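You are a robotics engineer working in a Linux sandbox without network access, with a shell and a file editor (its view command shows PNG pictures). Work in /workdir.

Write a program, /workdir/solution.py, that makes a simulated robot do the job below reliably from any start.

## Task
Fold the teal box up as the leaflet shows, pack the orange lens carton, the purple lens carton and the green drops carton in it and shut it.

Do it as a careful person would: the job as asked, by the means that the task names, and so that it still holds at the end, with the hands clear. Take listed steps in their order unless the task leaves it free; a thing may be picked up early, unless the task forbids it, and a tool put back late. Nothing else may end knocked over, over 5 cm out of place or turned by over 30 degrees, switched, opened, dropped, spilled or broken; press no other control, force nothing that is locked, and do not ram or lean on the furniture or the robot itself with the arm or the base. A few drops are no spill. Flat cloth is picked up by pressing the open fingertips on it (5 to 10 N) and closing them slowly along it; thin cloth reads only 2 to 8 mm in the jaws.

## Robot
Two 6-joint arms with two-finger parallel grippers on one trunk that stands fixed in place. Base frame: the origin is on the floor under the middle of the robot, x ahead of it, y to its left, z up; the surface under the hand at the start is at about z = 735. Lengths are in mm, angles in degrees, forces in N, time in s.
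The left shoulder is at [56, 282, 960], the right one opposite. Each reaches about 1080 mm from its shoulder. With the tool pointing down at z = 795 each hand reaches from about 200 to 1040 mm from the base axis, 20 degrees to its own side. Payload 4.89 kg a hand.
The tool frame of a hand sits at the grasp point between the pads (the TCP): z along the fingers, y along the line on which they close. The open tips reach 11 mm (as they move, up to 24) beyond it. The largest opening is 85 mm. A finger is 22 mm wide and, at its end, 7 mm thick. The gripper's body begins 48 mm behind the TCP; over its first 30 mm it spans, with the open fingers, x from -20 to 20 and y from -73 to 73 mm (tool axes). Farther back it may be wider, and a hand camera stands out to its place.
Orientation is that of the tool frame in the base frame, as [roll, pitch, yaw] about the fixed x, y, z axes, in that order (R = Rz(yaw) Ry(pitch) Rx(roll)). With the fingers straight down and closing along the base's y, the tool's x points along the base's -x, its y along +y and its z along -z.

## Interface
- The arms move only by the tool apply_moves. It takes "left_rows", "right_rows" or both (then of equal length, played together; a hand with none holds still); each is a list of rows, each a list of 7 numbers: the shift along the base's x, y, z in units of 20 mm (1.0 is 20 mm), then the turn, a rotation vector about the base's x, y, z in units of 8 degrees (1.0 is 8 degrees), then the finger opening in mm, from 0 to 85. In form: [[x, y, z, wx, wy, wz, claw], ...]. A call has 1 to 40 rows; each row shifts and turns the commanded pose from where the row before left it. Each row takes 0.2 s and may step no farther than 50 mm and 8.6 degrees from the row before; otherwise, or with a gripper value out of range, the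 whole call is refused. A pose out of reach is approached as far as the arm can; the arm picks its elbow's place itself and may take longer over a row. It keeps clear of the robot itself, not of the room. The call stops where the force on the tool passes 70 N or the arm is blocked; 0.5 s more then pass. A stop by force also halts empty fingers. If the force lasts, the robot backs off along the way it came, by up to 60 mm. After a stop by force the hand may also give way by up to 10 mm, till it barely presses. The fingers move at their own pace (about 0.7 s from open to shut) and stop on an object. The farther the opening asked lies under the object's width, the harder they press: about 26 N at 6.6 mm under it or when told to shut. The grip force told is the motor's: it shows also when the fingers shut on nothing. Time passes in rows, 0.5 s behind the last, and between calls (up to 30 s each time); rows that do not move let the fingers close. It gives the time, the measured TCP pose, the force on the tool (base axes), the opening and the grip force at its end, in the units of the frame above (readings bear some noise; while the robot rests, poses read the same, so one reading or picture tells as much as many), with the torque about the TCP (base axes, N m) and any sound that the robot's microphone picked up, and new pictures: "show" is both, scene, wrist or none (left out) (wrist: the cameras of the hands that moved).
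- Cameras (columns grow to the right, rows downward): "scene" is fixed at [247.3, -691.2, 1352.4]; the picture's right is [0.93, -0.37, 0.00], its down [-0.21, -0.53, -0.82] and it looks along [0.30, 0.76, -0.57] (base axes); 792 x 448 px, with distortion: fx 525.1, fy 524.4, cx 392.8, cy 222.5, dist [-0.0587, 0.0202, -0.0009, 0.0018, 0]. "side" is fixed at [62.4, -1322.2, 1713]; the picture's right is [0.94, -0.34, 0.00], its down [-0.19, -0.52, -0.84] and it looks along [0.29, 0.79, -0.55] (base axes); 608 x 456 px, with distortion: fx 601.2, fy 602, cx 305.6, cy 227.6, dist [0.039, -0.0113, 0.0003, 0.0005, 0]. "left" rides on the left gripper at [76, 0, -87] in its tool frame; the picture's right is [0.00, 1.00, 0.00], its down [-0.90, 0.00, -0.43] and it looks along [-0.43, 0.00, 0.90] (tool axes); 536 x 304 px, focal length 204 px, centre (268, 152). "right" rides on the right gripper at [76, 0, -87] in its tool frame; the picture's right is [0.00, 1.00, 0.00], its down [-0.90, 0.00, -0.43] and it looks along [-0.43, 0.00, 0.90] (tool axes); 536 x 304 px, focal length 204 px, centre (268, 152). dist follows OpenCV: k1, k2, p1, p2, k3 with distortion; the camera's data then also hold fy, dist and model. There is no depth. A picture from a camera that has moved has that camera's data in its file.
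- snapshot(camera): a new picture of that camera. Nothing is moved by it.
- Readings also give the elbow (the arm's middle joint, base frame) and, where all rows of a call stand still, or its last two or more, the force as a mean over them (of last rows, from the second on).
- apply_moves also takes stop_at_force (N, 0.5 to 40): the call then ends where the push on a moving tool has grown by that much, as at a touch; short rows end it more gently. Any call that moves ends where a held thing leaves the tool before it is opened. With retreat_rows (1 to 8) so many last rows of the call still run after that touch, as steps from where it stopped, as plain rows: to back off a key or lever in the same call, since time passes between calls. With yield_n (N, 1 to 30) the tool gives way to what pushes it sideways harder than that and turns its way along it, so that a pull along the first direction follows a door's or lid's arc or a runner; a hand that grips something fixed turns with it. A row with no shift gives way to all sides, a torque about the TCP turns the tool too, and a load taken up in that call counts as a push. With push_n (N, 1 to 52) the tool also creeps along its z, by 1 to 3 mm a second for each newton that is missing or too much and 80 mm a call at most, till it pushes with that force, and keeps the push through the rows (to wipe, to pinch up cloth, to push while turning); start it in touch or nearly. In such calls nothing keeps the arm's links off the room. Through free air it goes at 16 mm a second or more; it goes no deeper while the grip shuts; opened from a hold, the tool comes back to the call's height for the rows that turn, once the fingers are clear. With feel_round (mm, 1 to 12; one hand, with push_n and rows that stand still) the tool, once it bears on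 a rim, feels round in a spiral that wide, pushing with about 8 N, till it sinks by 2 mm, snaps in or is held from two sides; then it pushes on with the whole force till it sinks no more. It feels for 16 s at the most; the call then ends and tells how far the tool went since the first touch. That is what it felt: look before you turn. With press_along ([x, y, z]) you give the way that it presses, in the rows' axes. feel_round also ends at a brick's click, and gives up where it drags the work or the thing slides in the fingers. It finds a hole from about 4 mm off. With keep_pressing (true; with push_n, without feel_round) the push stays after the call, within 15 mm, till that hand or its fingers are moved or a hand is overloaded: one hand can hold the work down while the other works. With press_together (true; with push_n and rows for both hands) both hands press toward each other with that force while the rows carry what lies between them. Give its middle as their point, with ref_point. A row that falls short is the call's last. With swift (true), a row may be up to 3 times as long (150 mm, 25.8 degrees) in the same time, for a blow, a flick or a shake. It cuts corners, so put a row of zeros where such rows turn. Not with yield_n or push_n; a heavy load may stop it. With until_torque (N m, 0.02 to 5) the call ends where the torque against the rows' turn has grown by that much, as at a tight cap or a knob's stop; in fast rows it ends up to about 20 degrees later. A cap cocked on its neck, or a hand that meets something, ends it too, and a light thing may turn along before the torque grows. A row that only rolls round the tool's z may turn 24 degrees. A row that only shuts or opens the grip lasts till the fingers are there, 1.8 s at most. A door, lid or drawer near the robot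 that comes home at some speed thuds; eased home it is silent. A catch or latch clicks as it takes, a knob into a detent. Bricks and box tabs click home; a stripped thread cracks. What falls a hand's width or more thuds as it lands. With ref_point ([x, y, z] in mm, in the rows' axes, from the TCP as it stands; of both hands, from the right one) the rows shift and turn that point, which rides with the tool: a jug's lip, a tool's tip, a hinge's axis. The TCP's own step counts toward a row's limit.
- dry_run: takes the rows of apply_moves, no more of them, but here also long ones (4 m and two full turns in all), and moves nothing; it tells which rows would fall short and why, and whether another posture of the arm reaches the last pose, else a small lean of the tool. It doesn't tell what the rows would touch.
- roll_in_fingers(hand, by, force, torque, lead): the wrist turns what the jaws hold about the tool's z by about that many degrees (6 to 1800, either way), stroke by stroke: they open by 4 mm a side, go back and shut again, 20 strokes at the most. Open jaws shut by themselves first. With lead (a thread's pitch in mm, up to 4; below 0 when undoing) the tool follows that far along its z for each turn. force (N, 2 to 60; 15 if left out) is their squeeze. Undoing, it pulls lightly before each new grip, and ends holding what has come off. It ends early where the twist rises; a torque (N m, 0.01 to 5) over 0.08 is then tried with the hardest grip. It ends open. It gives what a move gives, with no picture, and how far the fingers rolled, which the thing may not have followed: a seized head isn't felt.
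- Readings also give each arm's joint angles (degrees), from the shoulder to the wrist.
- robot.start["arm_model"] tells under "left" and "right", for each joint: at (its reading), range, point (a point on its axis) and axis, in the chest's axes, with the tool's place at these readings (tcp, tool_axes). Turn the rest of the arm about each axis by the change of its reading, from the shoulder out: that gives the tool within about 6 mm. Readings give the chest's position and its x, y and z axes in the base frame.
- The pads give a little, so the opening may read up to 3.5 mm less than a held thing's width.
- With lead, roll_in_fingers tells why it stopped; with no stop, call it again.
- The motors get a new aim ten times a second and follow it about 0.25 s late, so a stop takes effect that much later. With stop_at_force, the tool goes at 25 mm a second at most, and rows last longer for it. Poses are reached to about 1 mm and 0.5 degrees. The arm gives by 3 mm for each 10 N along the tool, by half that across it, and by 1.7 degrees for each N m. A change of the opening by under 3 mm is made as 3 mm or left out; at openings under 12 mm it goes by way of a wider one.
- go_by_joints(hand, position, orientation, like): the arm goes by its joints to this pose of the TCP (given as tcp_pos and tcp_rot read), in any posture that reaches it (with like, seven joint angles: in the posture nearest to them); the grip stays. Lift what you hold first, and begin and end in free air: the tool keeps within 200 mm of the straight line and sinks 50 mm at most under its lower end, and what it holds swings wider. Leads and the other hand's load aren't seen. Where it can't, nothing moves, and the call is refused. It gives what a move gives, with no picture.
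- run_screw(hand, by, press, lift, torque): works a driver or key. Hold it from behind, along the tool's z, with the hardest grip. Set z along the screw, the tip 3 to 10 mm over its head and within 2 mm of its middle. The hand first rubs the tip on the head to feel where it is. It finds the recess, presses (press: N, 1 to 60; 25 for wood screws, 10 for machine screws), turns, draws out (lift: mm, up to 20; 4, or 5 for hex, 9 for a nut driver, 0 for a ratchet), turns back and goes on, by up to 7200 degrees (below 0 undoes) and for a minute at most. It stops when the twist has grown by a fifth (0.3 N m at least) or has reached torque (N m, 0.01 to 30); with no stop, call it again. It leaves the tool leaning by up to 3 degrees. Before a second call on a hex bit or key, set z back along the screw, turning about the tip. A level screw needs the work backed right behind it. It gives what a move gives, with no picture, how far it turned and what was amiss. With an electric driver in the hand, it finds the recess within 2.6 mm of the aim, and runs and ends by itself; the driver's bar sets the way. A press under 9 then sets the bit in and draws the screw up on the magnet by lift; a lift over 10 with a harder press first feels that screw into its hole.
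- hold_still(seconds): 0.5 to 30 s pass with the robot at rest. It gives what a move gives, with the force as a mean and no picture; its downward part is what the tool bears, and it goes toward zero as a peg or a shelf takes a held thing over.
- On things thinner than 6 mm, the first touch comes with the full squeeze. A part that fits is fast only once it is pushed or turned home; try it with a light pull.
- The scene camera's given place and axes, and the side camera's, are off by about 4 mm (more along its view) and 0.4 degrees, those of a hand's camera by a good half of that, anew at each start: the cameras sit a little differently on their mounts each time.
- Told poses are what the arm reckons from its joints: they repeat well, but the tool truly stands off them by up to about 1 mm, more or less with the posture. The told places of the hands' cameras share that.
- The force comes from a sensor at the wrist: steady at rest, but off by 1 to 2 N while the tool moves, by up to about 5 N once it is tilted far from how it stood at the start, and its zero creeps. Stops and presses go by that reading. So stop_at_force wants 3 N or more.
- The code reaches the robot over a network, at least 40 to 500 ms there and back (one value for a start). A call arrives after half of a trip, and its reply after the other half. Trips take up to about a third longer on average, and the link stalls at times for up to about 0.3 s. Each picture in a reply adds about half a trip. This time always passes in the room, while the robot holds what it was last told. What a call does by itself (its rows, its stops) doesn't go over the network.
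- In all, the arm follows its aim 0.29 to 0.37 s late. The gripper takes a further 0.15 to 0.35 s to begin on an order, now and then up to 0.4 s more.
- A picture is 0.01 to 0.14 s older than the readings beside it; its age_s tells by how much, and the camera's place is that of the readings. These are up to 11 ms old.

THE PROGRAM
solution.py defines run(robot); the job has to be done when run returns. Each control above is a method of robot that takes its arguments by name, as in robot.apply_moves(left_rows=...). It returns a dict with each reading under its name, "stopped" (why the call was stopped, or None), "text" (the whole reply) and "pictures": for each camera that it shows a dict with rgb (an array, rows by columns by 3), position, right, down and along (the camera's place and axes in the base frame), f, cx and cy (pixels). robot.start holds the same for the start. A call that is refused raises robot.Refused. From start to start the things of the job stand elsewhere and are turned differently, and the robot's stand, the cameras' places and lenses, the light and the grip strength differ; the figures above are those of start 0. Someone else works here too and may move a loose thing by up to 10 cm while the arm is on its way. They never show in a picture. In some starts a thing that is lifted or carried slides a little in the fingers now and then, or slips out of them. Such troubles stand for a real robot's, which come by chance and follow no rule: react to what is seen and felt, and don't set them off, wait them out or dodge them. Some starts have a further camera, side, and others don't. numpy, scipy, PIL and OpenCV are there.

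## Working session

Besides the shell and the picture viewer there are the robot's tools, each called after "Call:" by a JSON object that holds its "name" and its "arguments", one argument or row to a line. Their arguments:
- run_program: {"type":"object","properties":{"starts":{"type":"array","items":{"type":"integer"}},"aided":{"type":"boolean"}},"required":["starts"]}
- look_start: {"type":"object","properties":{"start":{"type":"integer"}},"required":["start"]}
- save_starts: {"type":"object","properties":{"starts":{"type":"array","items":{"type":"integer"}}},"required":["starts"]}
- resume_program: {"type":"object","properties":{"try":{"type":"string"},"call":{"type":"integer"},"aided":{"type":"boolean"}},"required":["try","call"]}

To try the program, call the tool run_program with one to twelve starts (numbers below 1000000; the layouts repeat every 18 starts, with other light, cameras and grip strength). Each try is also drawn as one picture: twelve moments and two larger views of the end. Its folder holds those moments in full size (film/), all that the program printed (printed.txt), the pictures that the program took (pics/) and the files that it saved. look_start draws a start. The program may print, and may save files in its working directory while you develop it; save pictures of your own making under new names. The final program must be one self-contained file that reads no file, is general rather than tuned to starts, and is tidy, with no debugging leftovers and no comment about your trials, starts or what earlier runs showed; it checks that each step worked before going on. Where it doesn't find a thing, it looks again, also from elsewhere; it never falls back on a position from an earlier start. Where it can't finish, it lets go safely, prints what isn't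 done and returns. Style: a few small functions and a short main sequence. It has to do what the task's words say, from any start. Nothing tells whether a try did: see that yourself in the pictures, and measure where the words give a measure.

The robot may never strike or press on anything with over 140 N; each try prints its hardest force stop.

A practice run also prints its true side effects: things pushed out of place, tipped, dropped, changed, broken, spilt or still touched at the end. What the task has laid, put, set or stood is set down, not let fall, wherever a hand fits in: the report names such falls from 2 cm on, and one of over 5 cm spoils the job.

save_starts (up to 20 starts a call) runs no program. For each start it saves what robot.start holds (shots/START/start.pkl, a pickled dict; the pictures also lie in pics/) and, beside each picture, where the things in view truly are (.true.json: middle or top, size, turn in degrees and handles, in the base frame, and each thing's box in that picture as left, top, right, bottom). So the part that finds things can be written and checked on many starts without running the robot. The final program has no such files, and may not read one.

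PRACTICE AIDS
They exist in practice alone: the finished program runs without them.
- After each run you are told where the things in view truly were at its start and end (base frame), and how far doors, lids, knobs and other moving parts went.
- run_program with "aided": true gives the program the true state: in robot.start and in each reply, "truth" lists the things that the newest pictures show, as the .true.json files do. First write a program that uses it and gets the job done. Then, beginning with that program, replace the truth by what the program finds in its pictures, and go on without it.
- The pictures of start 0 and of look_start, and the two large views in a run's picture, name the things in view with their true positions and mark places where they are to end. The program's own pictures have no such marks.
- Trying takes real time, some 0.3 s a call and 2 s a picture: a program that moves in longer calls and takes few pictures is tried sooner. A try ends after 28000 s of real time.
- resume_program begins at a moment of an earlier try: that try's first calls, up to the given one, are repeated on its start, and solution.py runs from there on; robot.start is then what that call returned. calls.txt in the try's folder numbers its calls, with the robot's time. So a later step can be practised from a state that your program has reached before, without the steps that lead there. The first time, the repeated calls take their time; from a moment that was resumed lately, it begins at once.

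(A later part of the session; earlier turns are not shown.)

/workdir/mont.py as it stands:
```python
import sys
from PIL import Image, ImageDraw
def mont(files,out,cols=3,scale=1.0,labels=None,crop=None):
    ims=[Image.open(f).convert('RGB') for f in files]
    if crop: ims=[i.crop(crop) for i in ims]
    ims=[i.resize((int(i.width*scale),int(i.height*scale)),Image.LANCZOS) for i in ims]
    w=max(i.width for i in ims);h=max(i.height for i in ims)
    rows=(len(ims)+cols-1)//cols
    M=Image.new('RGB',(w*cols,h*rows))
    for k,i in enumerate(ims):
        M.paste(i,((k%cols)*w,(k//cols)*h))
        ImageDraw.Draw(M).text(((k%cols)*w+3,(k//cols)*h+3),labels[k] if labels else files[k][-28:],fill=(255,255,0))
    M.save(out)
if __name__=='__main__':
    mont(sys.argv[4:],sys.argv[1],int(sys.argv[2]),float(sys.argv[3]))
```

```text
truly, parts that move: teal box lid flap turns from 90 (shut) to 0 (open) degrees: 0 at the start, -10 to 100.5 on the way, 87 at the end; teal box right side turns from 90 (shut) to 0 (open) degrees: -0 at the start, -0 to 143 on the way, 89.6 at the end; teal box right lid wing turns from 90 (shut) to 0 (open) degrees: 0 at the start, 0 to 155.2 on the way, 90.8 at the end; teal box right back ear turns from 90 (shut) to 0 (open) degrees: 0 at the start, -18.5 to 151.1 on the way, 89.5 at the end; teal box right front ear turns from 90 (shut) to 0 (open) degrees: -0 at the start, -18.5 to 151.3 on the way, 89.6 at the end; teal box lid turns from 90 (shut) to 0 (open) degrees: 0 at the start, -0.9 to 92.7 on the way, 92.7 at the end; teal box back wall turns from 90 (shut) to 0 (open) degrees: -0 at the start, -1.6 to 90.5 on the way, 87.6 at the end; teal box front wall turns from 90 (shut) to 0 (open) degrees: -0 at the start, -0 to 90.5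 on the way, 89.5 at the end
The box is folded, packed and shut.

start 108: the program ran to its end; ended at 1163 s after 410 calls; force stops 1, the hardest at 70 N; side effects: none; picture: runs/070_start108/film.png
truly, at the start (base frame, mm): teal box middle [433.0, 164.0, 736.0], turned -35.0 degrees; orange lens carton middle [409.0, -90.0, 744.0], turned 121.0 degrees; teal box inside top [434.0, 166.0, 738.0], turned -35.0 degrees; purple lens carton middle [400.0, -223.0, 744.0], turned -96.0 degrees; green drops carton middle [565.0, -49.0, 744.0], turned 175.0 degrees; teal box right lid wing middle [631.0, 289.0, 736.0], turned to 0.0 degrees (shut 90.0, open 0.0); box leaflet middle [831.0, 111.0, 868.0], turned -73.0 degrees; teal box right back ear middle [578.0, 194.0, 736.0], turned to 0.0 degrees (shut 90.0, open 0.0); teal box lid middle [553.0, 338.0, 736.0], turned to 0.0 degrees (shut 90.0, open 0.0); teal box lid flap middle [608.0, 419.0, 736.0], turned to 0.0 degrees (shut 90.0, open 0.0); teal box back wall middle [494.0, 253.0, 736.0], turned to -0.0 degrees (shut 90.0, open 0.0); teal box left lid wing middle [478.0, 394.0, 736.0], turned to 0.0 degrees (shut 90.0, open 0.0); teal box right side middle [518.0, 106.0, 736.0], turned to -0.0 degrees (shut 90.0, open 0.0); teal box left back ear middle [409.0, 311.0, 736.0], turned to 0.0 degrees (shut 90.0, open 0.0); teal box right front ear middle [456.0, 17.0, 736.0], turned to -0.0 degrees (shut 90.0, open 0.0); teal box left side middle [348.0, 223.0, 736.0], turned to -0.0 degrees (shut 90.0, open 0.0)
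truly, at the end (base frame, mm): teal box middle [458.0, -19.0, 736.0], turned 0.0 degrees; orange lens carton middle [501.0, -39.0, 747.0], turned -92.0 degrees; teal box inside top [458.0, -18.0, 738.0], turned 0.0 degrees; purple lens carton middle [438.0, -36.0, 747.0], turned -90.0 degrees; green drops carton middle [458.0, 34.0, 747.0], turned -180.0 degrees; teal box wall top middle [458.0, -98.0, 790.0], turned to 90.4 degrees (shut 90.0, open 0.0); teal box right front ear middle [506.0, -98.0, 763.0], turned to 89.6 degrees (shut 90.0, open 0.0); teal box front wall middle [458.0, -101.0, 763.0], turned to 89.5 degrees (shut 90.0, open 0.0); teal box lid flap middle [458.0, -90.0, 768.0], turned to 87.4 degrees (shut 90.0, open 0.0); teal box inner wall middle [458.0, -94.0, 763.0], turned to 88.9 degrees (shut 90.0, open 0.0); teal box right back ear middle [506.0, 59.0, 763.0], turned to 89.5 degrees (shut 90.0, open 0.0); box leaflet middle [831.0, 111.0, 868.0], turned -73.0 degrees; teal box left front ear middle [411.0, -98.0, 763.0], turned to 89.6 degrees (shut 90.0, open 0.0); teal box back wall middle [458.0, 63.0, 763.0], turned to 87.6 degrees (shut 90.0, open 0.0); teal box right lid wing middle [530.0, -16.0, 769.0], turned to 90.3 degrees (shut 90.0, open 0.0); teal box right side middle [535.0, -19.0, 763.0], turned to 89.4 degrees (shut 90.0, open 0.0)
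truly, parts that move: teal box right lid wing turns from 90 (shut) to 0 (open) degrees: 0 at the start, 0 to 154.4 on the way, 90.3 at the end; teal box right back ear turns from 90 (shut) to 0 (open) degrees: 0 at the start, -22 to 150.5 on the way, 89.5 at the end; teal box lid turns from 90 (shut) to 0 (open) degrees: 0 at the start, -1.2 to 92.3 on the way, 92.3 at the end; teal box lid flap turns from 90 (shut) to 0 (open) degrees: 0 at the start, -10.6 to 101.4 on the way, 87.4 at the end; teal box back wall turns from 90 (shut) to 0 (open) degrees: -0 at the start, -1.2 to 90.5 on the way, 87.6 at the end; teal box left lid wing turns from 90 (shut) to 0 (open) degrees: 0 at the start, 0 to 155.6 on the way, 90.9 at the end; teal box right side turns from 90 (shut) to 0 (open) degrees: -0 at the start, -0 to 144.4 on the way, 89.4 at the end; teal box left back ear turns from 90 (shut) to 0 (open) degrees: 0 at the start, -26.4 to 151.3 on the way, 89.5 at the end
Could not raise the back wall: stopped in row 19 (right hand): the force on the tool passed its limit at 70 N (the readings are from after the stop); the commanded pose is now the measured one
The box is folded, packed and shut.

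start 110: the program ran to its end; ended at 1107 s after 384 calls; force stops 0; side effects: none; picture: runs/070_start110/film.png
truly, at the start (base frame, mm): teal box middle [452.0, 145.0, 736.0], turned 1.0 degrees; orange lens carton middle [559.0, -321.0, 744.0], turned 42.0 degrees; teal box inside top [452.0, 147.0, 738.0], turned 1.0 degrees; purple lens carton middle [389.0, -286.0, 744.0], turned -69.0 degrees; green drops carton middle [567.0, -116.0, 744.0], turned -111.0 degrees; teal box right side middle [556.0, 146.0, 736.0], turned to -0.0 degrees (shut 90.0, open 0.0); teal box right back ear middle [554.0, 253.0, 736.0], turned to 0.0 degrees (shut 90.0, open 0.0); teal box right front ear middle [557.0, 38.0, 736.0], turned to -0.0 degrees (shut 90.0, open 0.0); teal box back wall middle [451.0, 253.0, 736.0], turned to -0.0 degrees (shut 90.0, open 0.0); box leaflet middle [813.0, 43.0, 868.0], turned -85.0 degrees; teal box front wall middle [454.0, 37.0, 736.0], turned to -0.0 degrees (shut 90.0, open 0.0); teal box wall top middle [454.0, 7.0, 736.0], turned to -0.0 degrees (shut 90.0, open 0.0); teal box right lid wing middle [543.0, 360.0, 736.0], turned to 0.0 degrees (shut 90.0, open 0.0); teal box inner wall middle [454.0, -23.0, 736.0], turned to -0.0 degrees (shut 90.0, open 0.0); teal box left side middle [349.0, 144.0, 736.0], turned to -0.0 degrees (shut 90.0, open 0.0); teal box lid middle [450.0, 356.0, 736.0], turned to 0.0 degrees (shut 90.0, open 0.0)
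truly, at the end (base frame, mm): teal box middle [472.0, -25.0, 736.0], turned 1.0 degrees; orange lens carton middle [514.0, -43.0, 747.0], turned 89.0 degrees; teal box inside top [472.0, -23.0, 738.0], turned 1.0 degrees; purple lens carton middle [453.0, -45.0, 747.0], turned 91.0 degrees; green drops carton middle [471.0, 27.0, 747.0], turned -180.0 degrees; teal box wall top middle [474.0, -104.0, 789.0], turned to 92.4 degrees (shut 90.0, open 0.0); teal box right front ear middle [521.0, -103.0, 763.0], turned to 89.6 degrees (shut 90.0, open 0.0); teal box front wall middle [474.0, -107.0, 763.0], turned to 89.5 degrees (shut 90.0, open 0.0); teal box lid flap middle [473.0, -95.0, 767.0], turned to 87.1 degrees (shut 90.0, open 0.0); teal box inner wall middle [474.0, -100.0, 763.0], turned to 86.9 degrees (shut 90.0, open 0.0); teal box left front ear middle [426.0, -104.0, 763.0], turned to 89.6 degrees (shut 90.0, open 0.0); teal box right back ear middle [519.0, 54.0, 763.0], turned to 89.5 degrees (shut 90.0, open 0.0); teal box back wall middle [471.0, 58.0, 763.0], turned to 87.6 degrees (shut 90.0, open 0.0); teal box lid middle [472.0, -18.0, 789.0], turned to 92.7 degrees (shut 90.0, open 0.0); teal box right lid wing middle [544.0, -20.0, 769.0], turned to 91.1 degrees (shut 90.0, open 0.0); teal box right side middle [549.0, -24.0, 763.0], turned to 89.5 degrees (shut 90.0, open 0.0)
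truly, parts that move: teal box right side turns from 90 (shut) to 0 (open) degrees: -0 at the start, -0 to 142.8 on the way, 89.5 at the end; teal box right back ear turns from 90 (shut) to 0 (open) degrees: 0 at the start, -17.8 to 151.2 on the way, 89.5 at the end; teal box right front ear turns from 90 (shut) to 0 (open) degrees: -0 at the start, -17.8 to 150.8 on the way, 89.6 at the end; teal box back wall turns from 90 (shut) to 0 (open) degrees: -0 at the start, -1.6 to 90.5 on the way, 87.6 at the end; teal box front wall turns from 90 (shut) to 0 (open) degrees: -0 at the start, -0 to 90.5 on the way, 89.5 at the end; teal box wall top turns from 90 (shut) to 0 (open) degrees: -0 at the start, -0.1 to 95 on the way, 92.4 at the end; teal box right lid wing turns from 90 (shut) to 0 (open) degrees: 0 at the start, 0 to 155.4 on the way, 91.1 at the end; teal box inner wall turns from 90 (shut) to 0 (open) degrees: -0 at the start, -0 to 122.5 on the way, 86.9 at the end
The box is folded, packed and shut.

start 111: the program ran to its end; ended at 1087 s after 376 calls; force stops 0; side effects: none; picture: runs/070_start111/film.png
truly, at the start (base frame, mm): teal box middle [398.0, 132.0, 736.0], turned -25.0 degrees; orange lens carton middle [508.0, -350.0, 744.0], turned -9.0 degrees; teal box inside top [398.0, 133.0, 738.0], turned -25.0 degrees; purple lens carton middle [551.0, -198.0, 744.0], turned -6.0 degrees; green drops carton middle [312.0, -253.0, 744.0], turned -93.0 degrees; box leaflet middle [754.0, 122.0, 868.0], turned -86.0 degrees; teal box right side middle [491.0, 89.0, 736.0], turned to -0.0 degrees (shut 90.0, open 0.0); teal box right back ear middle [536.0, 186.0, 736.0], turned to 0.0 degrees (shut 90.0, open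 0.0); teal box right front ear middle [447.0, -9.0, 736.0], turned to -0.0 degrees (shut 90.0, open 0.0); teal box back wall middle [443.0, 230.0, 736.0], turned to -0.0 degrees (shut 90.0, open 0.0); teal box right lid wing middle [571.0, 288.0, 736.0], turned to 0.0 degrees (shut 90.0, open 0.0); teal box front wall middle [353.0, 33.0, 736.0], turned to -0.0 degrees (shut 90.0, open 0.0); teal box wall top middle [340.0, 6.0, 736.0], turned to -0.0 degrees (shut 90.0, open 0.0); teal box inner wall middle [328.0, -21.0, 736.0], turned to -0.0 degrees (shut 90.0, open 0.0); teal box lid middle [485.0, 324.0, 736.0], turned to 0.0 degrees (shut 90.0, open 0.0); teal box left side middle [304.0, 174.0, 736.0], turned to -0.0 degrees (shut 90.0, open 0.0)
truly, at the end (base frame, mm): teal box middle [479.0, -25.0, 736.0], turned -1.0 degrees; orange lens carton middle [519.0, -45.0, 747.0], turned 88.0 degrees; teal box inside top [479.0, -24.0, 738.0], turned -1.0 degrees; purple lens carton middle [458.0, -43.0, 747.0], turned 88.0 degrees; green drops carton middle [477.0, 26.0, 747.0], turned 179.0 degrees; box leaflet middle [754.0, 122.0, 868.0], turned -86.0 degrees; teal box wall top middle [478.0, -104.0, 790.0], turned to 88.2 degrees (shut 90.0, open 0.0); teal box right front ear middle [525.0, -104.0, 763.0], turned to 89.6 degrees (shut 90.0, open 0.0); teal box front wall middle [478.0, -107.0, 763.0], turned to 89.5 degrees (shut 90.0, open 0.0); teal box lid flap middle [478.0, -96.0, 770.0], turned to 88.0 degrees (shut 90.0, open 0.0); teal box inner wall middle [478.0, -100.0, 764.0], turned to 91.1 degrees (shut 90.0, open 0.0); teal box left front ear middle [430.0, -103.0, 763.0], turned to 89.6 degrees (shut 90.0, open 0.0); teal box right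 back ear middle [527.0, 52.0, 763.0], turned to 89.5 degrees (shut 90.0, open 0.0); teal box back wall middle [480.0, 57.0, 763.0], turned to 87.6 degrees (shut 90.0, open 0.0); teal box right lid wing middle [551.0, -23.0, 770.0], turned to 89.7 degrees (shut 90.0, open 0.0); teal box lid middle [479.0, -18.0, 791.0], turned to 91.6 degrees (shut 90.0, open 0.0)
truly, parts that move: teal box right side turns from 90 (shut) to 0 (open) degrees: -0 at the start, -0 to 146.1 on the way, 89.2 at the end; teal box right back ear turns from 90 (shut) to 0 (open) degrees: 0 at the start, -27.1 to 150.8 on the way, 89.5 at the end; teal box right front ear turns from 90 (shut) to 0 (open) degrees: -0 at the start, -27.1 to 150.5 on the way, 89.6 at the end; teal box back wall turns from 90 (shut) to 0 (open) degrees: -0 at the start, -1.5 to 90.5 on the way, 87.6 at the end; teal box right lid wing turns from 90 (shut) to 0 (open) degrees: 0 at the start, 0 to 153.3 on the way, 89.7 at the end; teal box front wall turns from 90 (shut) to 0 (open) degrees: -0 at the start, -0 to 90.5 on the way, 89.5 at the end; teal box wall top turns from 90 (shut) to 0 (open) degrees: -0 at the start, -0 to 89.8 on the way, 88.2 at the end; teal box inner wall turns from 90 (shut) to 0 (open) degrees: -0 at the start, -0 to 127.3 on the way, 91.1 at the end
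The box is folded, packed and shut.

start 112: the program ran to its end; ended at 1050 s after 377 calls; force stops 0; side effects: none; picture: runs/070_start112/film.png
truly, at the start (base frame, mm): teal box middle [470.0, 240.0, 736.0], turned 13.0 degrees; orange lens carton middle [420.0, -185.0, 744.0], turned -81.0 degrees; teal box inside top [470.0, 242.0, 738.0], turned 13.0 degrees; purple lens carton middle [516.0, -77.0, 744.0], turned 136.0 degrees; green drops carton middle [313.0, -8.0, 744.0], turned -5.0 degrees; box leaflet middle [758.0, 276.0, 868.0], turned -80.0 degrees; teal box right back ear middle [546.0, 368.0, 736.0], turned to 0.0 degrees (shut 90.0, open 0.0); teal box right side middle [571.0, 264.0, 736.0], turned to -0.0 degrees (shut 90.0, open 0.0); teal box right lid wing middle [510.0, 470.0, 736.0], turned to 0.0 degrees (shut 90.0, open 0.0); teal box inner wall middle [510.0, 77.0, 736.0], turned to -0.0 degrees (shut 90.0, open 0.0); teal box back wall middle [445.0, 345.0, 736.0], turned to -0.0 degrees (shut 90.0, open 0.0); teal box wall top middle [503.0, 106.0, 736.0], turned to -0.0 degrees (shut 90.0, open 0.0); teal box lid middle [421.0, 445.0, 736.0], turned to 0.0 degrees (shut 90.0, open 0.0); teal box right front ear middle [596.0, 159.0, 736.0], turned to -0.0 degrees (shut 90.0, open 0.0); teal box front wall middle [496.0, 135.0, 736.0], turned to -0.0 degrees (shut 90.0, open 0.0); teal box lid flap middle [398.0, 541.0, 736.0], turned to 0.0 degrees (shut 90.0, open 0.0)
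truly, at the end (base frame, mm): teal box middle [437.0, -134.0, 736.0], turned -1.0 degrees; orange lens carton middle [479.0, -154.0, 747.0], turned -92.0 degrees; teal box inside top [437.0, -133.0, 738.0], turned -1.0 degrees; green drops carton middle [437.0, -81.0, 747.0], turned -2.0 degrees; box leaflet middle [758.0, 276.0, 868.0], turned -80.0 degrees; teal box wall top middle [435.0, -213.0, 789.0], turned to 92.7 degrees (shut 90.0, open 0.0); teal box right front ear middle [483.0, -214.0, 763.0], turned to 89.6 degrees (shut 90.0, open 0.0); teal box front wall middle [435.0, -216.0, 763.0], turned to 89.5 degrees (shut 90.0, open 0.0); teal box lid flap middle [435.0, -205.0, 766.0], turned to 86.8 degrees (shut 90.0, open 0.0); teal box inner wall middle [435.0, -209.0, 763.0], turned to 86.6 degrees (shut 90.0, open 0.0); teal box right lid wing middle [509.0, -132.0, 768.0], turned to 90.9 degrees (shut 90.0, open 0.0); teal box right side middle [514.0, -136.0, 763.0], turned to 89.6 degrees (shut 90.0, open 0.0); teal box lid middle [437.0, -127.0, 789.0], turned to 92.9 degrees (shut 90.0, open 0.0); teal box left front ear middle [388.0, -212.0, 763.0], turned to 89.6 degrees (shut 90.0, open 0.0); teal box right back ear middle [486.0, -57.0, 763.0], turned to 89.5 degrees (shut 90.0, open 0.0); teal box left lid wing middle [365.0, -129.0, 768.0], turned to 91.0 degrees (shut 90.0, open 0.0)
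truly, parts that move: teal box right back ear turns from 90 (shut) to 0 (open) degrees: 0 at the start, -21.1 to 150.9 on the way, 89.5 at the end; teal box right side turns from 90 (shut) to 0 (open) degrees: -0 at the start, -0 to 144.1 on the way, 89.6 at the end; teal box right lid wing turns from 90 (shut) to 0 (open) degrees: 0 at the start, 0 to 155.3 on the way, 90.9 at the end; teal box inner wall turns from 90 (shut) to 0 (open) degrees: -0 at the start, -0 to 121.8 on the way, 86.6 at the end; teal box back wall turns from 90 (shut) to 0 (open) degrees: -0 at the start, -1.7 to 90.5 on the way, 87.6 at the end; teal box wall top turns from 90 (shut) to 0 (open) degrees: -0 at the start, -0.1 to 94.9 on the way, 92.7 at the end; teal box lid turns from 90 (shut) to 0 (open) degrees: 0 at the start, -0.9 to 92.9 on the way, 92.9 at the end; teal box right front ear turns from 90 (shut) to 0 (open) degrees: -0 at the start, -21.2 to 150.9 on the way, 89.6 at the end
The box is folded, packed and shut.

start 113: the program ran to its end; ended at 1023 s after 364 calls; force stops 0; side effects: none; picture: runs/070_start113/film.png
truly, at the start (base frame, mm): teal box middle [606.0, 109.0, 736.0], turned -9.0 degrees; orange lens carton middle [530.0, -340.0, 744.0], turned -175.0 degrees; teal box inside top [606.0, 111.0, 738.0], turned -9.0 degrees; purple lens carton middle [346.0, -192.0, 744.0], turned 86.0 degrees; green drops carton middle [446.0, -219.0, 744.0], turned 165.0 degrees; teal box left side middle [504.0, 124.0, 736.0], turned to -0.0 degrees (shut 90.0, open 0.0); teal box left front ear middle [488.0, 18.0, 736.0], turned to -0.0 degrees (shut 90.0, open 0.0); teal box front wall middle [590.0, 2.0, 736.0], turned to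 -0.0 degrees (shut 90.0, open 0.0); teal box left back ear middle [520.0, 231.0, 736.0], turned to 0.0 degrees (shut 90.0, open 0.0); teal box back wall middle [622.0, 216.0, 736.0], turned to -0.0 degrees (shut 90.0, open 0.0); teal box wall top middle [585.0, -28.0, 736.0], turned to -0.0 degrees (shut 90.0, open 0.0); teal box right side middle [708.0, 94.0, 736.0], turned to -0.0 degrees (shut 90.0, open 0.0); teal box inner wall middle [581.0, -57.0, 736.0], turned to -0.0 degrees (shut 90.0, open 0.0); teal box right front ear middle [692.0, -13.0, 736.0], turned to -0.0 degrees (shut 90.0, open 0.0); teal box right back ear middle [723.0, 200.0, 736.0], turned to 0.0 degrees (shut 90.0, open 0.0); teal box left lid wing middle [546.0, 335.0, 736.0], turned to 0.0 degrees (shut 90.0, open 0.0)
truly, at the end (base frame, mm): teal box middle [508.0, -28.0, 736.0], turned -1.0 degrees; teal box inside top [508.0, -26.0, 738.0], turned -1.0 degrees; teal box wall top middle [507.0, -106.0, 789.0], turned to 92.6 degrees (shut 90.0, open 0.0); teal box right front ear middle [554.0, -107.0, 763.0], turned to 89.6 degrees (shut 90.0, open 0.0); teal box front wall middle [507.0, -110.0, 763.0], turned to 89.5 degrees (shut 90.0, open 0.0); teal box lid flap middle [507.0, -98.0, 766.0], turned to 86.9 degrees (shut 90.0, open 0.0); teal box inner wall middle [507.0, -103.0, 763.0], turned to 86.6 degrees (shut 90.0, open 0.0); teal box left front ear middle [460.0, -106.0, 763.0], turned to 89.6 degrees (shut 90.0, open 0.0); teal box right back ear middle [556.0, 50.0, 763.0], turned to 89.5 degrees (shut 90.0, open 0.0); teal box back wall middle [509.0, 55.0, 763.0], turned to 87.6 degrees (shut 90.0, open 0.0); teal box lid middle [508.0, -21.0, 789.0], turned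 to 92.8 degrees (shut 90.0, open 0.0); teal box right lid wing middle [580.0, -25.0, 768.0], turned to 90.2 degrees (shut 90.0, open 0.0); teal box right side middle [585.0, -29.0, 763.0], turned to 89.5 degrees (shut 90.0, open 0.0); teal box left back ear middle [461.0, 51.0, 763.0], turned to 89.5 degrees (shut 90.0, open 0.0); teal box left lid wing middle [436.0, -23.0, 768.0], turned to 90.8 degrees (shut 90.0, open 0.0); teal box left side middle [431.0, -27.0, 763.0], turned to 89.5 degrees (shut 90.0, open 0.0)
truly, parts that move: teal box left side turns from 90 (shut) to 0 (open) degrees: -0 at the start, -0 to 145 on the way, 89.5 at the end; teal box left front ear turns from 90 (shut) to 0 (open) degrees: -0 at the start, -23.7 to 150.9 on the way, 89.6 at the end; teal box front wall turns from 90 (shut) to 0 (open) degrees: -0 at the start, -0 to 90.5 on the way, 89.5 at the end; teal box left back ear turns from 90 (shut) to 0 (open) degrees: 0 at the start, -23.7 to 151.1 on the way, 89.5 at the end; teal box back wall turns from 90 (shut) to 0 (open) degrees: -0 at the start, -1.2 to 90.5 on the way, 87.6 at the end; teal box wall top turns from 90 (shut) to 0 (open) degrees: -0 at the start, -0.1 to 95 on the way, 92.6 at the end; teal box right side turns from 90 (shut) to 0 (open) degrees: -0 at the start, -0 to 143.6 on the way, 89.5 at the end; teal box inner wall turns from 90 (shut) to 0 (open) degrees: -0 at the start, -0 to 125.8 on the way, 86.6 at the end
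The box is folded, packed and shut.

start 116: the program ran to its end; ended at 1029 s after 376 calls; force stops 0; side effects: none; picture: runs/070_start116/film.png
truly, at the start (base frame, mm): teal box middle [421.0, 273.0, 736.0], turned 11.0 degrees; orange lens carton middle [353.0, 0.0, 744.0], turned -80.0 degrees; teal box inside top [420.0, 274.0, 738.0], turned 11.0 degrees; purple lens carton middle [476.0, -10.0, 744.0], turned -34.0 degrees; green drops carton middle [481.0, -116.0, 744.0], turned 47.0 degrees; box leaflet middle [756.0, 395.0, 868.0], turned -80.0 degrees; teal box right lid wing middle [469.0, 501.0, 736.0], turned to 0.0 degrees (shut 90.0, open 0.0); teal box right back ear middle [501.0, 398.0, 736.0], turned to 0.0 degrees (shut 90.0, open 0.0); teal box lid middle [379.0, 480.0, 736.0], turned to 0.0 degrees (shut 90.0, open 0.0); teal box inner wall middle [454.0, 108.0, 736.0], turned to -0.0 degrees (shut 90.0, open 0.0); teal box back wall middle [399.0, 379.0, 736.0], turned to -0.0 degrees (shut 90.0, open 0.0); teal box right side middle [522.0, 293.0, 736.0], turned to -0.0 degrees (shut 90.0, open 0.0); teal box lid flap middle [360.0, 576.0, 736.0], turned to 0.0 degrees (shut 90.0, open 0.0); teal box right front ear middle [543.0, 187.0, 736.0], turned to -0.0 degrees (shut 90.0, open 0.0); teal box wall top middle [448.0, 137.0, 736.0], turned to -0.0 degrees (shut 90.0, open 0.0); teal box front wall middle [442.0, 167.0, 736.0], turned to -0.0 degrees (shut 90.0, open 0.0)
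truly, at the end (base frame, mm): teal box middle [445.0, -19.0, 736.0], turned -1.0 degrees; orange lens carton middle [486.0, -39.0, 747.0], turned -93.0 degrees; teal box inside top [445.0, -17.0, 738.0], turned -1.0 degrees; purple lens carton middle [425.0, -37.0, 747.0], turned 89.0 degrees; box leaflet middle [756.0, 395.0, 868.0], turned -80.0 degrees; teal box wall top middle [444.0, -98.0, 789.0], turned to 90.9 degrees (shut 90.0, open 0.0); teal box right front ear middle [491.0, -98.0, 763.0], turned to 89.6 degrees (shut 90.0, open 0.0); teal box front wall middle [444.0, -101.0, 763.0], turned to 89.5 degrees (shut 90.0, open 0.0); teal box inner wall middle [444.0, -94.0, 763.0], turned to 88.4 degrees (shut 90.0, open 0.0); teal box lid flap middle [444.0, -89.0, 766.0], turned to 86.7 degrees (shut 90.0, open 0.0); teal box right back ear middle [494.0, 58.0, 763.0], turned to 89.5 degrees (shut 90.0, open 0.0); teal box back wall middle [447.0, 64.0, 763.0], turned to 87.7 degrees (shut 90.0, open 0.0); teal box left front ear middle [396.0, -96.0, 763.0], turned to 89.6 degrees (shut 90.0, open 0.0); teal box right lid wing middle [517.0, -17.0, 768.0], turned to 91.2 degrees (shut 90.0, open 0.0); teal box right side middle [522.0, -21.0, 763.0], turned to 89.4 degrees (shut 90.0, open 0.0); teal box lid middle [446.0, -12.0, 788.0], turned to 93.1 degrees (shut 90.0, open 0.0)
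truly, parts that move: teal box right lid wing turns from 90 (shut) to 0 (open) degrees: 0 at the start, 0 to 156.1 on the way, 91.2 at the end; teal box right back ear turns from 90 (shut) to 0 (open) degrees: 0 at the start, -27.1 to 150.5 on the way, 89.5 at the end; teal box lid turns from 90 (shut) to 0 (open) degrees: 0 at the start, -1.1 to 93.1 on the way, 93.1 at the end; teal box inner wall turns from 90 (shut) to 0 (open) degrees: -0 at the start, -0 to 124.9 on the way, 88.4 at the end; teal box back wall turns from 90 (shut) to 0 (open) degrees: -0 at the start, -1.4 to 90.5 on the way, 87.7 at the end; teal box right side turns from 90 (shut) to 0 (open) degrees: -0 at the start, -0 to 146.3 on the way, 89.4 at the end; teal box lid flap turns from 90 (shut) to 0 (open) degrees: 0 at the start, -10.3 to 102.1 on the way, 86.7 at the end; teal box right front ear turns from 90 (shut) to 0 (open) degrees: -0 at the start, -27.1 to 150.8 on the way, 89.6 at the end
The box is folded, packed and shut.

start 119: the program ran to its end; ended at 1192 s after 386 calls; force stops 0; side effects: none; picture: runs/070_start119/film.png
truly, at the start (base frame, mm): teal box middle [584.0, 203.0, 736.0], turned 10.0 degrees; orange lens carton middle [371.0, -185.0, 744.0], turned 57.0 degrees; teal box inside top [584.0, 205.0, 738.0], turned 10.0 degrees; purple lens carton middle [605.0, -129.0, 744.0], turned 116.0 degrees; green drops carton middle [376.0, 121.0, 744.0], turned 166.0 degrees; teal box back wall middle [566.0, 310.0, 736.0], turned to -0.0 degrees (shut 90.0, open 0.0); teal box left back ear middle [465.0, 292.0, 736.0], turned to 0.0 degrees (shut 90.0, open 0.0); teal box right back ear middle [668.0, 326.0, 736.0], turned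 to 0.0 degrees (shut 90.0, open 0.0); teal box left side middle [482.0, 186.0, 736.0], turned to -0.0 degrees (shut 90.0, open 0.0); teal box lid middle [549.0, 411.0, 736.0], turned to 0.0 degrees (shut 90.0, open 0.0); teal box right side middle [686.0, 220.0, 736.0], turned to -0.0 degrees (shut 90.0, open 0.0); teal box left lid wing middle [457.0, 399.0, 736.0], turned to 0.0 degrees (shut 90.0, open 0.0); teal box right lid wing middle [640.0, 430.0, 736.0], turned to 0.0 degrees (shut 90.0, open 0.0); teal box inner wall middle [612.0, 38.0, 736.0], turned to -0.0 degrees (shut 90.0, open 0.0); teal box front wall middle [602.0, 96.0, 736.0], turned to -0.0 degrees (shut 90.0, open 0.0); teal box left front ear middle [500.0, 80.0, 736.0], turned to -0.0 degrees (shut 90.0, open 0.0)
truly, at the end (base frame, mm): teal box middle [494.0, -24.0, 736.0], turned 2.0 degrees; orange lens carton middle [538.0, -41.0, 747.0], turned 91.0 degrees; teal box inside top [494.0, -23.0, 738.0], turned 2.0 degrees; purple lens carton middle [476.0, -43.0, 747.0], turned 92.0 degrees; green drops carton middle [491.0, 28.0, 747.0], turned -178.0 degrees; teal box wall top middle [497.0, -103.0, 790.0], turned to 89.1 degrees (shut 90.0, open 0.0); teal box right front ear middle [544.0, -101.0, 763.0], turned to 89.6 degrees (shut 90.0, open 0.0); teal box front wall middle [497.0, -106.0, 763.0], turned to 89.5 degrees (shut 90.0, open 0.0); teal box lid flap middle [497.0, -95.0, 768.0], turned to 87.4 degrees (shut 90.0, open 0.0); teal box inner wall middle [497.0, -99.0, 763.0], turned to 90.1 degrees (shut 90.0, open 0.0); teal box left front ear middle [449.0, -105.0, 763.0], turned to 89.6 degrees (shut 90.0, open 0.0); teal box right back ear middle [538.0, 56.0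, 763.0], turned to 89.5 degrees (shut 90.0, open 0.0); box leaflet middle [874.0, 193.0, 868.0], turned -87.0 degrees; teal box back wall middle [491.0, 58.0, 763.0], turned to 87.6 degrees (shut 90.0, open 0.0); teal box lid middle [494.0, -17.0, 790.0], turned to 92.3 degrees (shut 90.0, open 0.0); teal box right lid wing middle [565.0, -18.0, 769.0], turned to 90.7 degrees (shut 90.0, open 0.0)
truly, parts that move: teal box back wall turns from 90 (shut) to 0 (open) degrees: -0 at the start, -1.2 to 90.5 on the way, 87.6 at the end; teal box left back ear turns from 90 (shut) to 0 (open) degrees: 0 at the start, -20.4 to 151.1 on the way, 89.5 at the end; teal box right back ear turns from 90 (shut) to 0 (open) degrees: 0 at the start, -24.8 to 150.5 on the way, 89.5 at the end; teal box left side turns from 90 (shut) to 0 (open) degrees: -0 at the start, -0 to 143.8 on the way, 89.3 at the end; teal box lid turns from 90 (shut) to 0 (open) degrees: 0 at the start, -1.1 to 92.3 on the way, 92.3 at the end; teal box right side turns from 90 (shut) to 0 (open) degrees: -0 at the start, -0 to 145.4 on the way, 89.3 at the end; teal box left lid wing turns from 90 (shut) to 0 (open) degrees: 0 at the start, 0 to 156 on the way, 91.5 at the end; teal box right lid wing turns from 90 (shut) to 0 (open) degrees: 0 at the start, 0 to 154.6 on the way, 90.7 at the end
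The box is folded, packed and shut.

start 123: the program ran to its end; ended at 1134 s after 375 calls; force stops 0; side effects: none; picture: runs/070_start123/film.png
truly, at the start (base frame, mm): teal box middle [647.0, 108.0, 736.0], turned -15.0 degrees; orange lens carton middle [370.0, -140.0, 744.0], turned 115.0 degrees; teal box inside top [648.0, 110.0, 738.0], turned -15.0 degrees; purple lens carton middle [593.0, -311.0, 744.0], turned 22.0 degrees; green drops carton middle [484.0, -177.0, 744.0], turned 162.0 degrees; teal box left side middle [548.0, 135.0, 736.0], turned to -0.0 degrees (shut 90.0, open 0.0); teal box left front ear middle [520.0, 31.0, 736.0], turned to -0.0 degrees (shut 90.0, open 0.0); teal box left back ear middle [576.0, 239.0, 736.0], turned to 0.0 degrees (shut 90.0, open 0.0); teal box front wall middle [619.0, 4.0, 736.0], turned to -0.0 degrees (shut 90.0, open 0.0); teal box back wall middle [675.0, 213.0, 736.0], turned to -0.0 degrees (shut 90.0, open 0.0); teal box wall top middle [611.0, -25.0, 736.0], turned to -0.0 degrees (shut 90.0, open 0.0); teal box inner wall middle [604.0, -54.0, 736.0], turned to -0.0 degrees (shut 90.0, open 0.0); teal box right side middle [747.0, 81.0, 736.0], turned to -0.0 degrees (shut 90.0, open 0.0); teal box left lid wing middle [614.0, 340.0, 736.0], turned to 0.0 degrees (shut 90.0, open 0.0); teal box right front ear middle [719.0, -22.0, 736.0], turned to -0.0 degrees (shut 90.0, open 0.0); teal box right back ear middle [775.0, 185.0, 736.0], turned to 0.0 degrees (shut 90.0, open 0.0)
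truly, at the end (base frame, mm): teal box middle [508.0, -30.0, 736.0], turned -1.0 degrees; orange lens carton middle [549.0, -51.0, 747.0], turned -92.0 degrees; teal box inside top [508.0, -28.0, 738.0], turned -1.0 degrees; purple lens carton middle [489.0, -49.0, 747.0], turned -91.0 degrees; green drops carton middle [511.0, 22.0, 747.0], turned 179.0 degrees; teal box wall top middle [507.0, -109.0, 789.0], turned to 92.3 degrees (shut 90.0, open 0.0); teal box right front ear middle [554.0, -109.0, 763.0], turned to 89.6 degrees (shut 90.0, open 0.0); teal box front wall middle [507.0, -112.0, 763.0], turned to 89.5 degrees (shut 90.0, open 0.0); teal box lid flap middle [507.0, -100.0, 768.0], turned to 87.4 degrees (shut 90.0, open 0.0); teal box inner wall middle [507.0, -105.0, 763.0], turned to 87.0 degrees (shut 90.0, open 0.0); teal box left front ear middle [459.0, -108.0, 763.0], turned to 89.6 degrees (shut 90.0, open 0.0); teal box right back ear middle [557.0, 47.0, 763.0], turned to 89.5 degrees (shut 90.0, open 0.0); teal box back wall middle [510.0, 53.0, 763.0], turned to 87.6 degrees (shut 90.0, open 0.0); teal box lid middle [508.0, -23.0, 790.0], turned to 92.3 degrees (shut 90.0, open 0.0); teal box right lid wing middle [580.0, -28.0, 769.0], turned to 91.0 degrees (shut 90.0, open 0.0); teal box right side middle [585.0, -32.0, 763.0], turned to 89.6 degrees (shut 90.0, open 0.0)
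truly, parts that move: teal box left side turns from 90 (shut) to 0 (open) degrees: -0 at the start, -0 to 143.9 on the way, 89.5 at the end; teal box left front ear turns from 90 (shut) to 0 (open) degrees: -0 at the start, -20.9 to 151.1 on the way, 89.6 at the end; teal box left back ear turns from 90 (shut) to 0 (open) degrees: 0 at the start, -20.9 to 151.5 on the way, 89.5 at the end; teal box front wall turns from 90 (shut) to 0 (open) degrees: -0 at the start, -0 to 90.5 on the way, 89.5 at the end; teal box back wall turns from 90 (shut) to 0 (open) degrees: -0 at the start, -1 to 90.5 on the way, 87.6 at the end; teal box wall top turns from 90 (shut) to 0 (open) degrees: -0 at the start, -0.2 to 95 on the way, 92.3 at the end; teal box inner wall turns from 90 (shut) to 0 (open) degrees: -0 at the start, -0 to 125.1 on the way, 87 at the end; teal box right side turns from 90 (shut) to 0 (open) degrees: -0 at the start, -0 to 146.9 on the way, 89.6 at the end
The box is folded, packed and shut.

start 124: the program ran to its end; ended at 1384 s after 494 calls; force stops 0; side effects: none; picture: runs/070_start124/film.png
truly, at the start (base frame, mm): teal box middle [455.0, 111.0, 736.0], turned 35.0 degrees; orange lens carton middle [367.0, -117.0, 744.0], turned 65.0 degrees; teal box inside top [454.0, 112.0, 738.0], turned 35.0 degrees; purple lens carton middle [496.0, -182.0, 744.0], turned 40.0 degrees; green drops carton middle [694.0, -64.0, 744.0], turned 176.0 degrees; box leaflet middle [873.0, 238.0, 868.0], turned -107.0 degrees; teal box right side middle [539.0, 170.0, 736.0], turned to -0.0 degrees (shut 90.0, open 0.0); teal box right front ear middle [601.0, 82.0, 736.0], turned to -0.0 degrees (shut 90.0, open 0.0);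 teal box right back ear middle [477.0, 258.0, 736.0], turned to 0.0 degrees (shut 90.0, open 0.0); teal box inner wall middle [551.0, -26.0, 736.0], turned to -0.0 degrees (shut 90.0, open 0.0); teal box wall top middle [534.0, -2.0, 736.0], turned to -0.0 degrees (shut 90.0, open 0.0); teal box front wall middle [517.0, 22.0, 736.0], turned to -0.0 degrees (shut 90.0, open 0.0); teal box left front ear middle [432.0, -36.0, 736.0], turned to -0.0 degrees (shut 90.0, open 0.0); teal box right lid wing middle [407.0, 340.0, 736.0], turned to 0.0 degrees (shut 90.0, open 0.0); teal box back wall middle [392.0, 200.0, 736.0], turned to -0.0 degrees (shut 90.0, open 0.0)
truly, at the end (base frame, mm): teal box middle [495.0, -19.0, 736.0], turned 0.0 degrees; orange lens carton middle [538.0, -37.0, 747.0], turned 89.0 degrees; teal box inside top [495.0, -18.0, 738.0], turned 0.0 degrees; purple lens carton middle [476.0, -38.0, 747.0], turned 90.0 degrees; green drops carton middle [494.0, 35.0, 747.0], turned -180.0 degrees; teal box wall top middle [495.0, -98.0, 789.0], turned to 92.5 degrees (shut 90.0, open 0.0); teal box right front ear middle [543.0, -98.0, 763.0], turned to 89.6 degrees (shut 90.0, open 0.0); teal box front wall middle [495.0, -101.0, 763.0], turned to 89.5 degrees (shut 90.0, open 0.0); teal box lid flap middle [495.0, -90.0, 767.0], turned to 87.2 degrees (shut 90.0, open 0.0); teal box inner wall middle [495.0, -94.0, 763.0], turned to 86.8 degrees (shut 90.0, open 0.0); box leaflet middle [873.0, 238.0, 868.0], turned -107.0 degrees; teal box left front ear middle [448.0, -98.0, 763.0], turned to 89.6 degrees (shut 90.0, open 0.0); teal box right back ear middle [542.0, 59.0, 763.0], turned to 89.5 degrees (shut 90.0, open 0.0); teal box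 back wall middle [495.0, 63.0, 763.0], turned to 87.6 degrees (shut 90.0, open 0.0); teal box lid middle [495.0, -12.0, 789.0], turned to 92.6 degrees (shut 90.0, open 0.0); teal box left back ear middle [448.0, 59.0, 763.0], turned to 89.5 degrees (shut 90.0, open 0.0)
truly, parts that move: teal box right side turns from 90 (shut) to 0 (open) degrees: -0 at the start, -0 to 145.3 on the way, 89.5 at the end; teal box right front ear turns from 90 (shut) to 0 (open) degrees: -0 at the start, -24.9 to 151.3 on the way, 89.6 at the end; teal box right back ear turns from 90 (shut) to 0 (open) degrees: 0 at the start, -24.9 to 150.4 on the way, 89.5 at the end; teal box inner wall turns from 90 (shut) to 0 (open) degrees: -0 at the start, -0 to 124.9 on the way, 86.8 at the end; teal box wall top turns from 90 (shut) to 0 (open) degrees: -0 at the start, -0.1 to 95 on the way, 92.5 at the end; teal box front wall turns from 90 (shut) to 0 (open) degrees: -0 at the start, -0 to 90.5 on the way, 89.5 at the end; teal box left front ear turns from 90 (shut) to 0 (open) degrees: -0 at the start, -19 to 150.9 on the way, 89.6 at the end; teal box right lid wing turns from 90 (shut) to 0 (open) degrees: 0 at the start, 0 to 155.3 on the way, 90.6 at the end
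Could not make room for the box: there is no room to fold the box
The box is folded, packed and shut.
```

```bash
cd /workdir; diff <(cat /tmp/src070/*.py) solution.py && cmp solution.py runs/070_start125/solution.py && echo "solution.py = tested build"; python3 - <<'E'
import glob,os
from mont import mont
from PIL import Image
S=(125,143,161,108,110,111,112,113,116,119,123,124)
mont([sorted(glob.glob(f'runs/070_start{s}/film/*.png'))[-1] for s in S],'v/ends070.png',4,0.65)
fs=[]
for s in S:
    p=sorted(glob.glob(f'runs/070_start{s}/pics/*.png'),key=lambda f:int(os.path.basename(f).split('_')[0]))
    fs.append(p[-3])
mont(fs,'v/packed070.png',4,0.8)
E
ls runs/070_start108/film; ls runs/070_start108/pics | grep png | tr '\n' ' '; grep -n snapshot runs/070_start108/calls.txt | cut -d: -f2 | tr '\n' ';'
```

```text
solution.py = tested build
00_0s.png
01_68s.png
02_97s.png
03_140s.png
04_204s.png
05_265s.png
06_373s.png
07_466s.png
08_658s.png
09_905s.png
10_1009s.png
11_1163s.png
000_left.png 000_right.png 000_scene.png 000_side.png 003_left.png 004_right.png 007_left.png 008_right.png 012_right.png 019_right.png 028_right.png 035_right.png 044_right.png 050_right.png 054_right.png 061_right.png 069_left.png 070_right.png 073_left.png 074_right.png 091_left.png 092_right.png 095_left.png 096_right.png 100_left.png 102_left.png 104_left.png 108_right.png 110_right.png 113_right.png 120_right.png 133_right.png 141_right.png 154_right.png 161_right.png 185_right.png 193_right.png 211_right.png 215_right.png 225_left.png 243_left.png 251_left.png 258_left.png 266_left.png 279_left.png 280_right.png 282_left.png 283_right.png 286_right.png 288_left.png 294_left.png 305_right.png 311_left.png 323_left.png 333_left.png 345_left.png 354_left.png 366_left.png 372_right.png 375_right.png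 377_right.png 380_right.png 385_right.png 392_right.png 394_right.png 396_right.png 400_right.png 405_right.png 414_right.png 416_right.png 418_right.png 421_right.png 427_right.png 434_right.png 436_right.png 438_right.png 440_right.png 460_right.png 3 4.0 s snapshot;4 4.3 s snapshot;6 7.0 s snapshot;7 7.2 s snapshot;10 39.7 s snapshot;15 51.8 s snapshot;22 67.7 s snapshot;27 80.1 s snapshot;34 97.1 s snapshot;39 105.8 s snapshot;42 110.1 s snapshot;47 123.4 s snapshot;54 137.1 s snapshot;55 137.4 s snapshot;57 140.0 s snapshot;58 140.2 s snapshot;71 187.8 s snapshot;72 188.1 s snapshot;74 190.7 s snapshot;75 191.0 s snapshot;78 204.2 s snapshot;80 209.2 s snapshot;82 213.9 s snapshot;85 227.8 s snapshot;87 232.7 s snapshot;89 237.4 s snapshot;95 254.1 s snapshot;106 287.8 s snapshot;113 302.1 s snapshot;124 335.2 s snapshot;131 350.3 s snapshot;152 412.9 s snapshot;159 435.3 s snapshot;175 487.5 s snapshot;178 498.2 s snapshot;188 521.9 s snapshot;204 575.5 s snapshot;211 590.4 s snapshot;218 611.5 s snapshot;225 629.7 s snapshot;237 662.5 s snapshot;238 662.8 s snapshot;240 665.5 s snapshot;241 665.8 s snapshot;243 693.6 s snapshot;245 700.0 s snapshot;251 712.9 s snapshot;261 749.4 s snapshot;267 768.3 s snapshot;278 800.0 s snapshot;287 830.2 s snapshot;298 861.2 s snapshot;307 891.9 s snapshot;318 927.5 s snapshot;324 950.7 s snapshot;326 955.2 s snapshot;328 957.5 s snapshot;331 964.7 s snapshot;336 977.2 s snapshot;343 993.5 s snapshot;345 997.6 s snapshot;347 999.9 s snapshot;350 1008.8 s snapshot;355 1019.6 s snapshot;364 1040.9 s snapshot;366 1045.4 s snapshot;368 1047.7 s snapshot;371 1060.3 s snapshot;376 1072.9 s snapshot;383 1085.7 s snapshot;385 1089.3 s snapshot;387 1091.5 s snapshot;389 1096.4 s snapshot;408 1148.5 s snapshot;
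```

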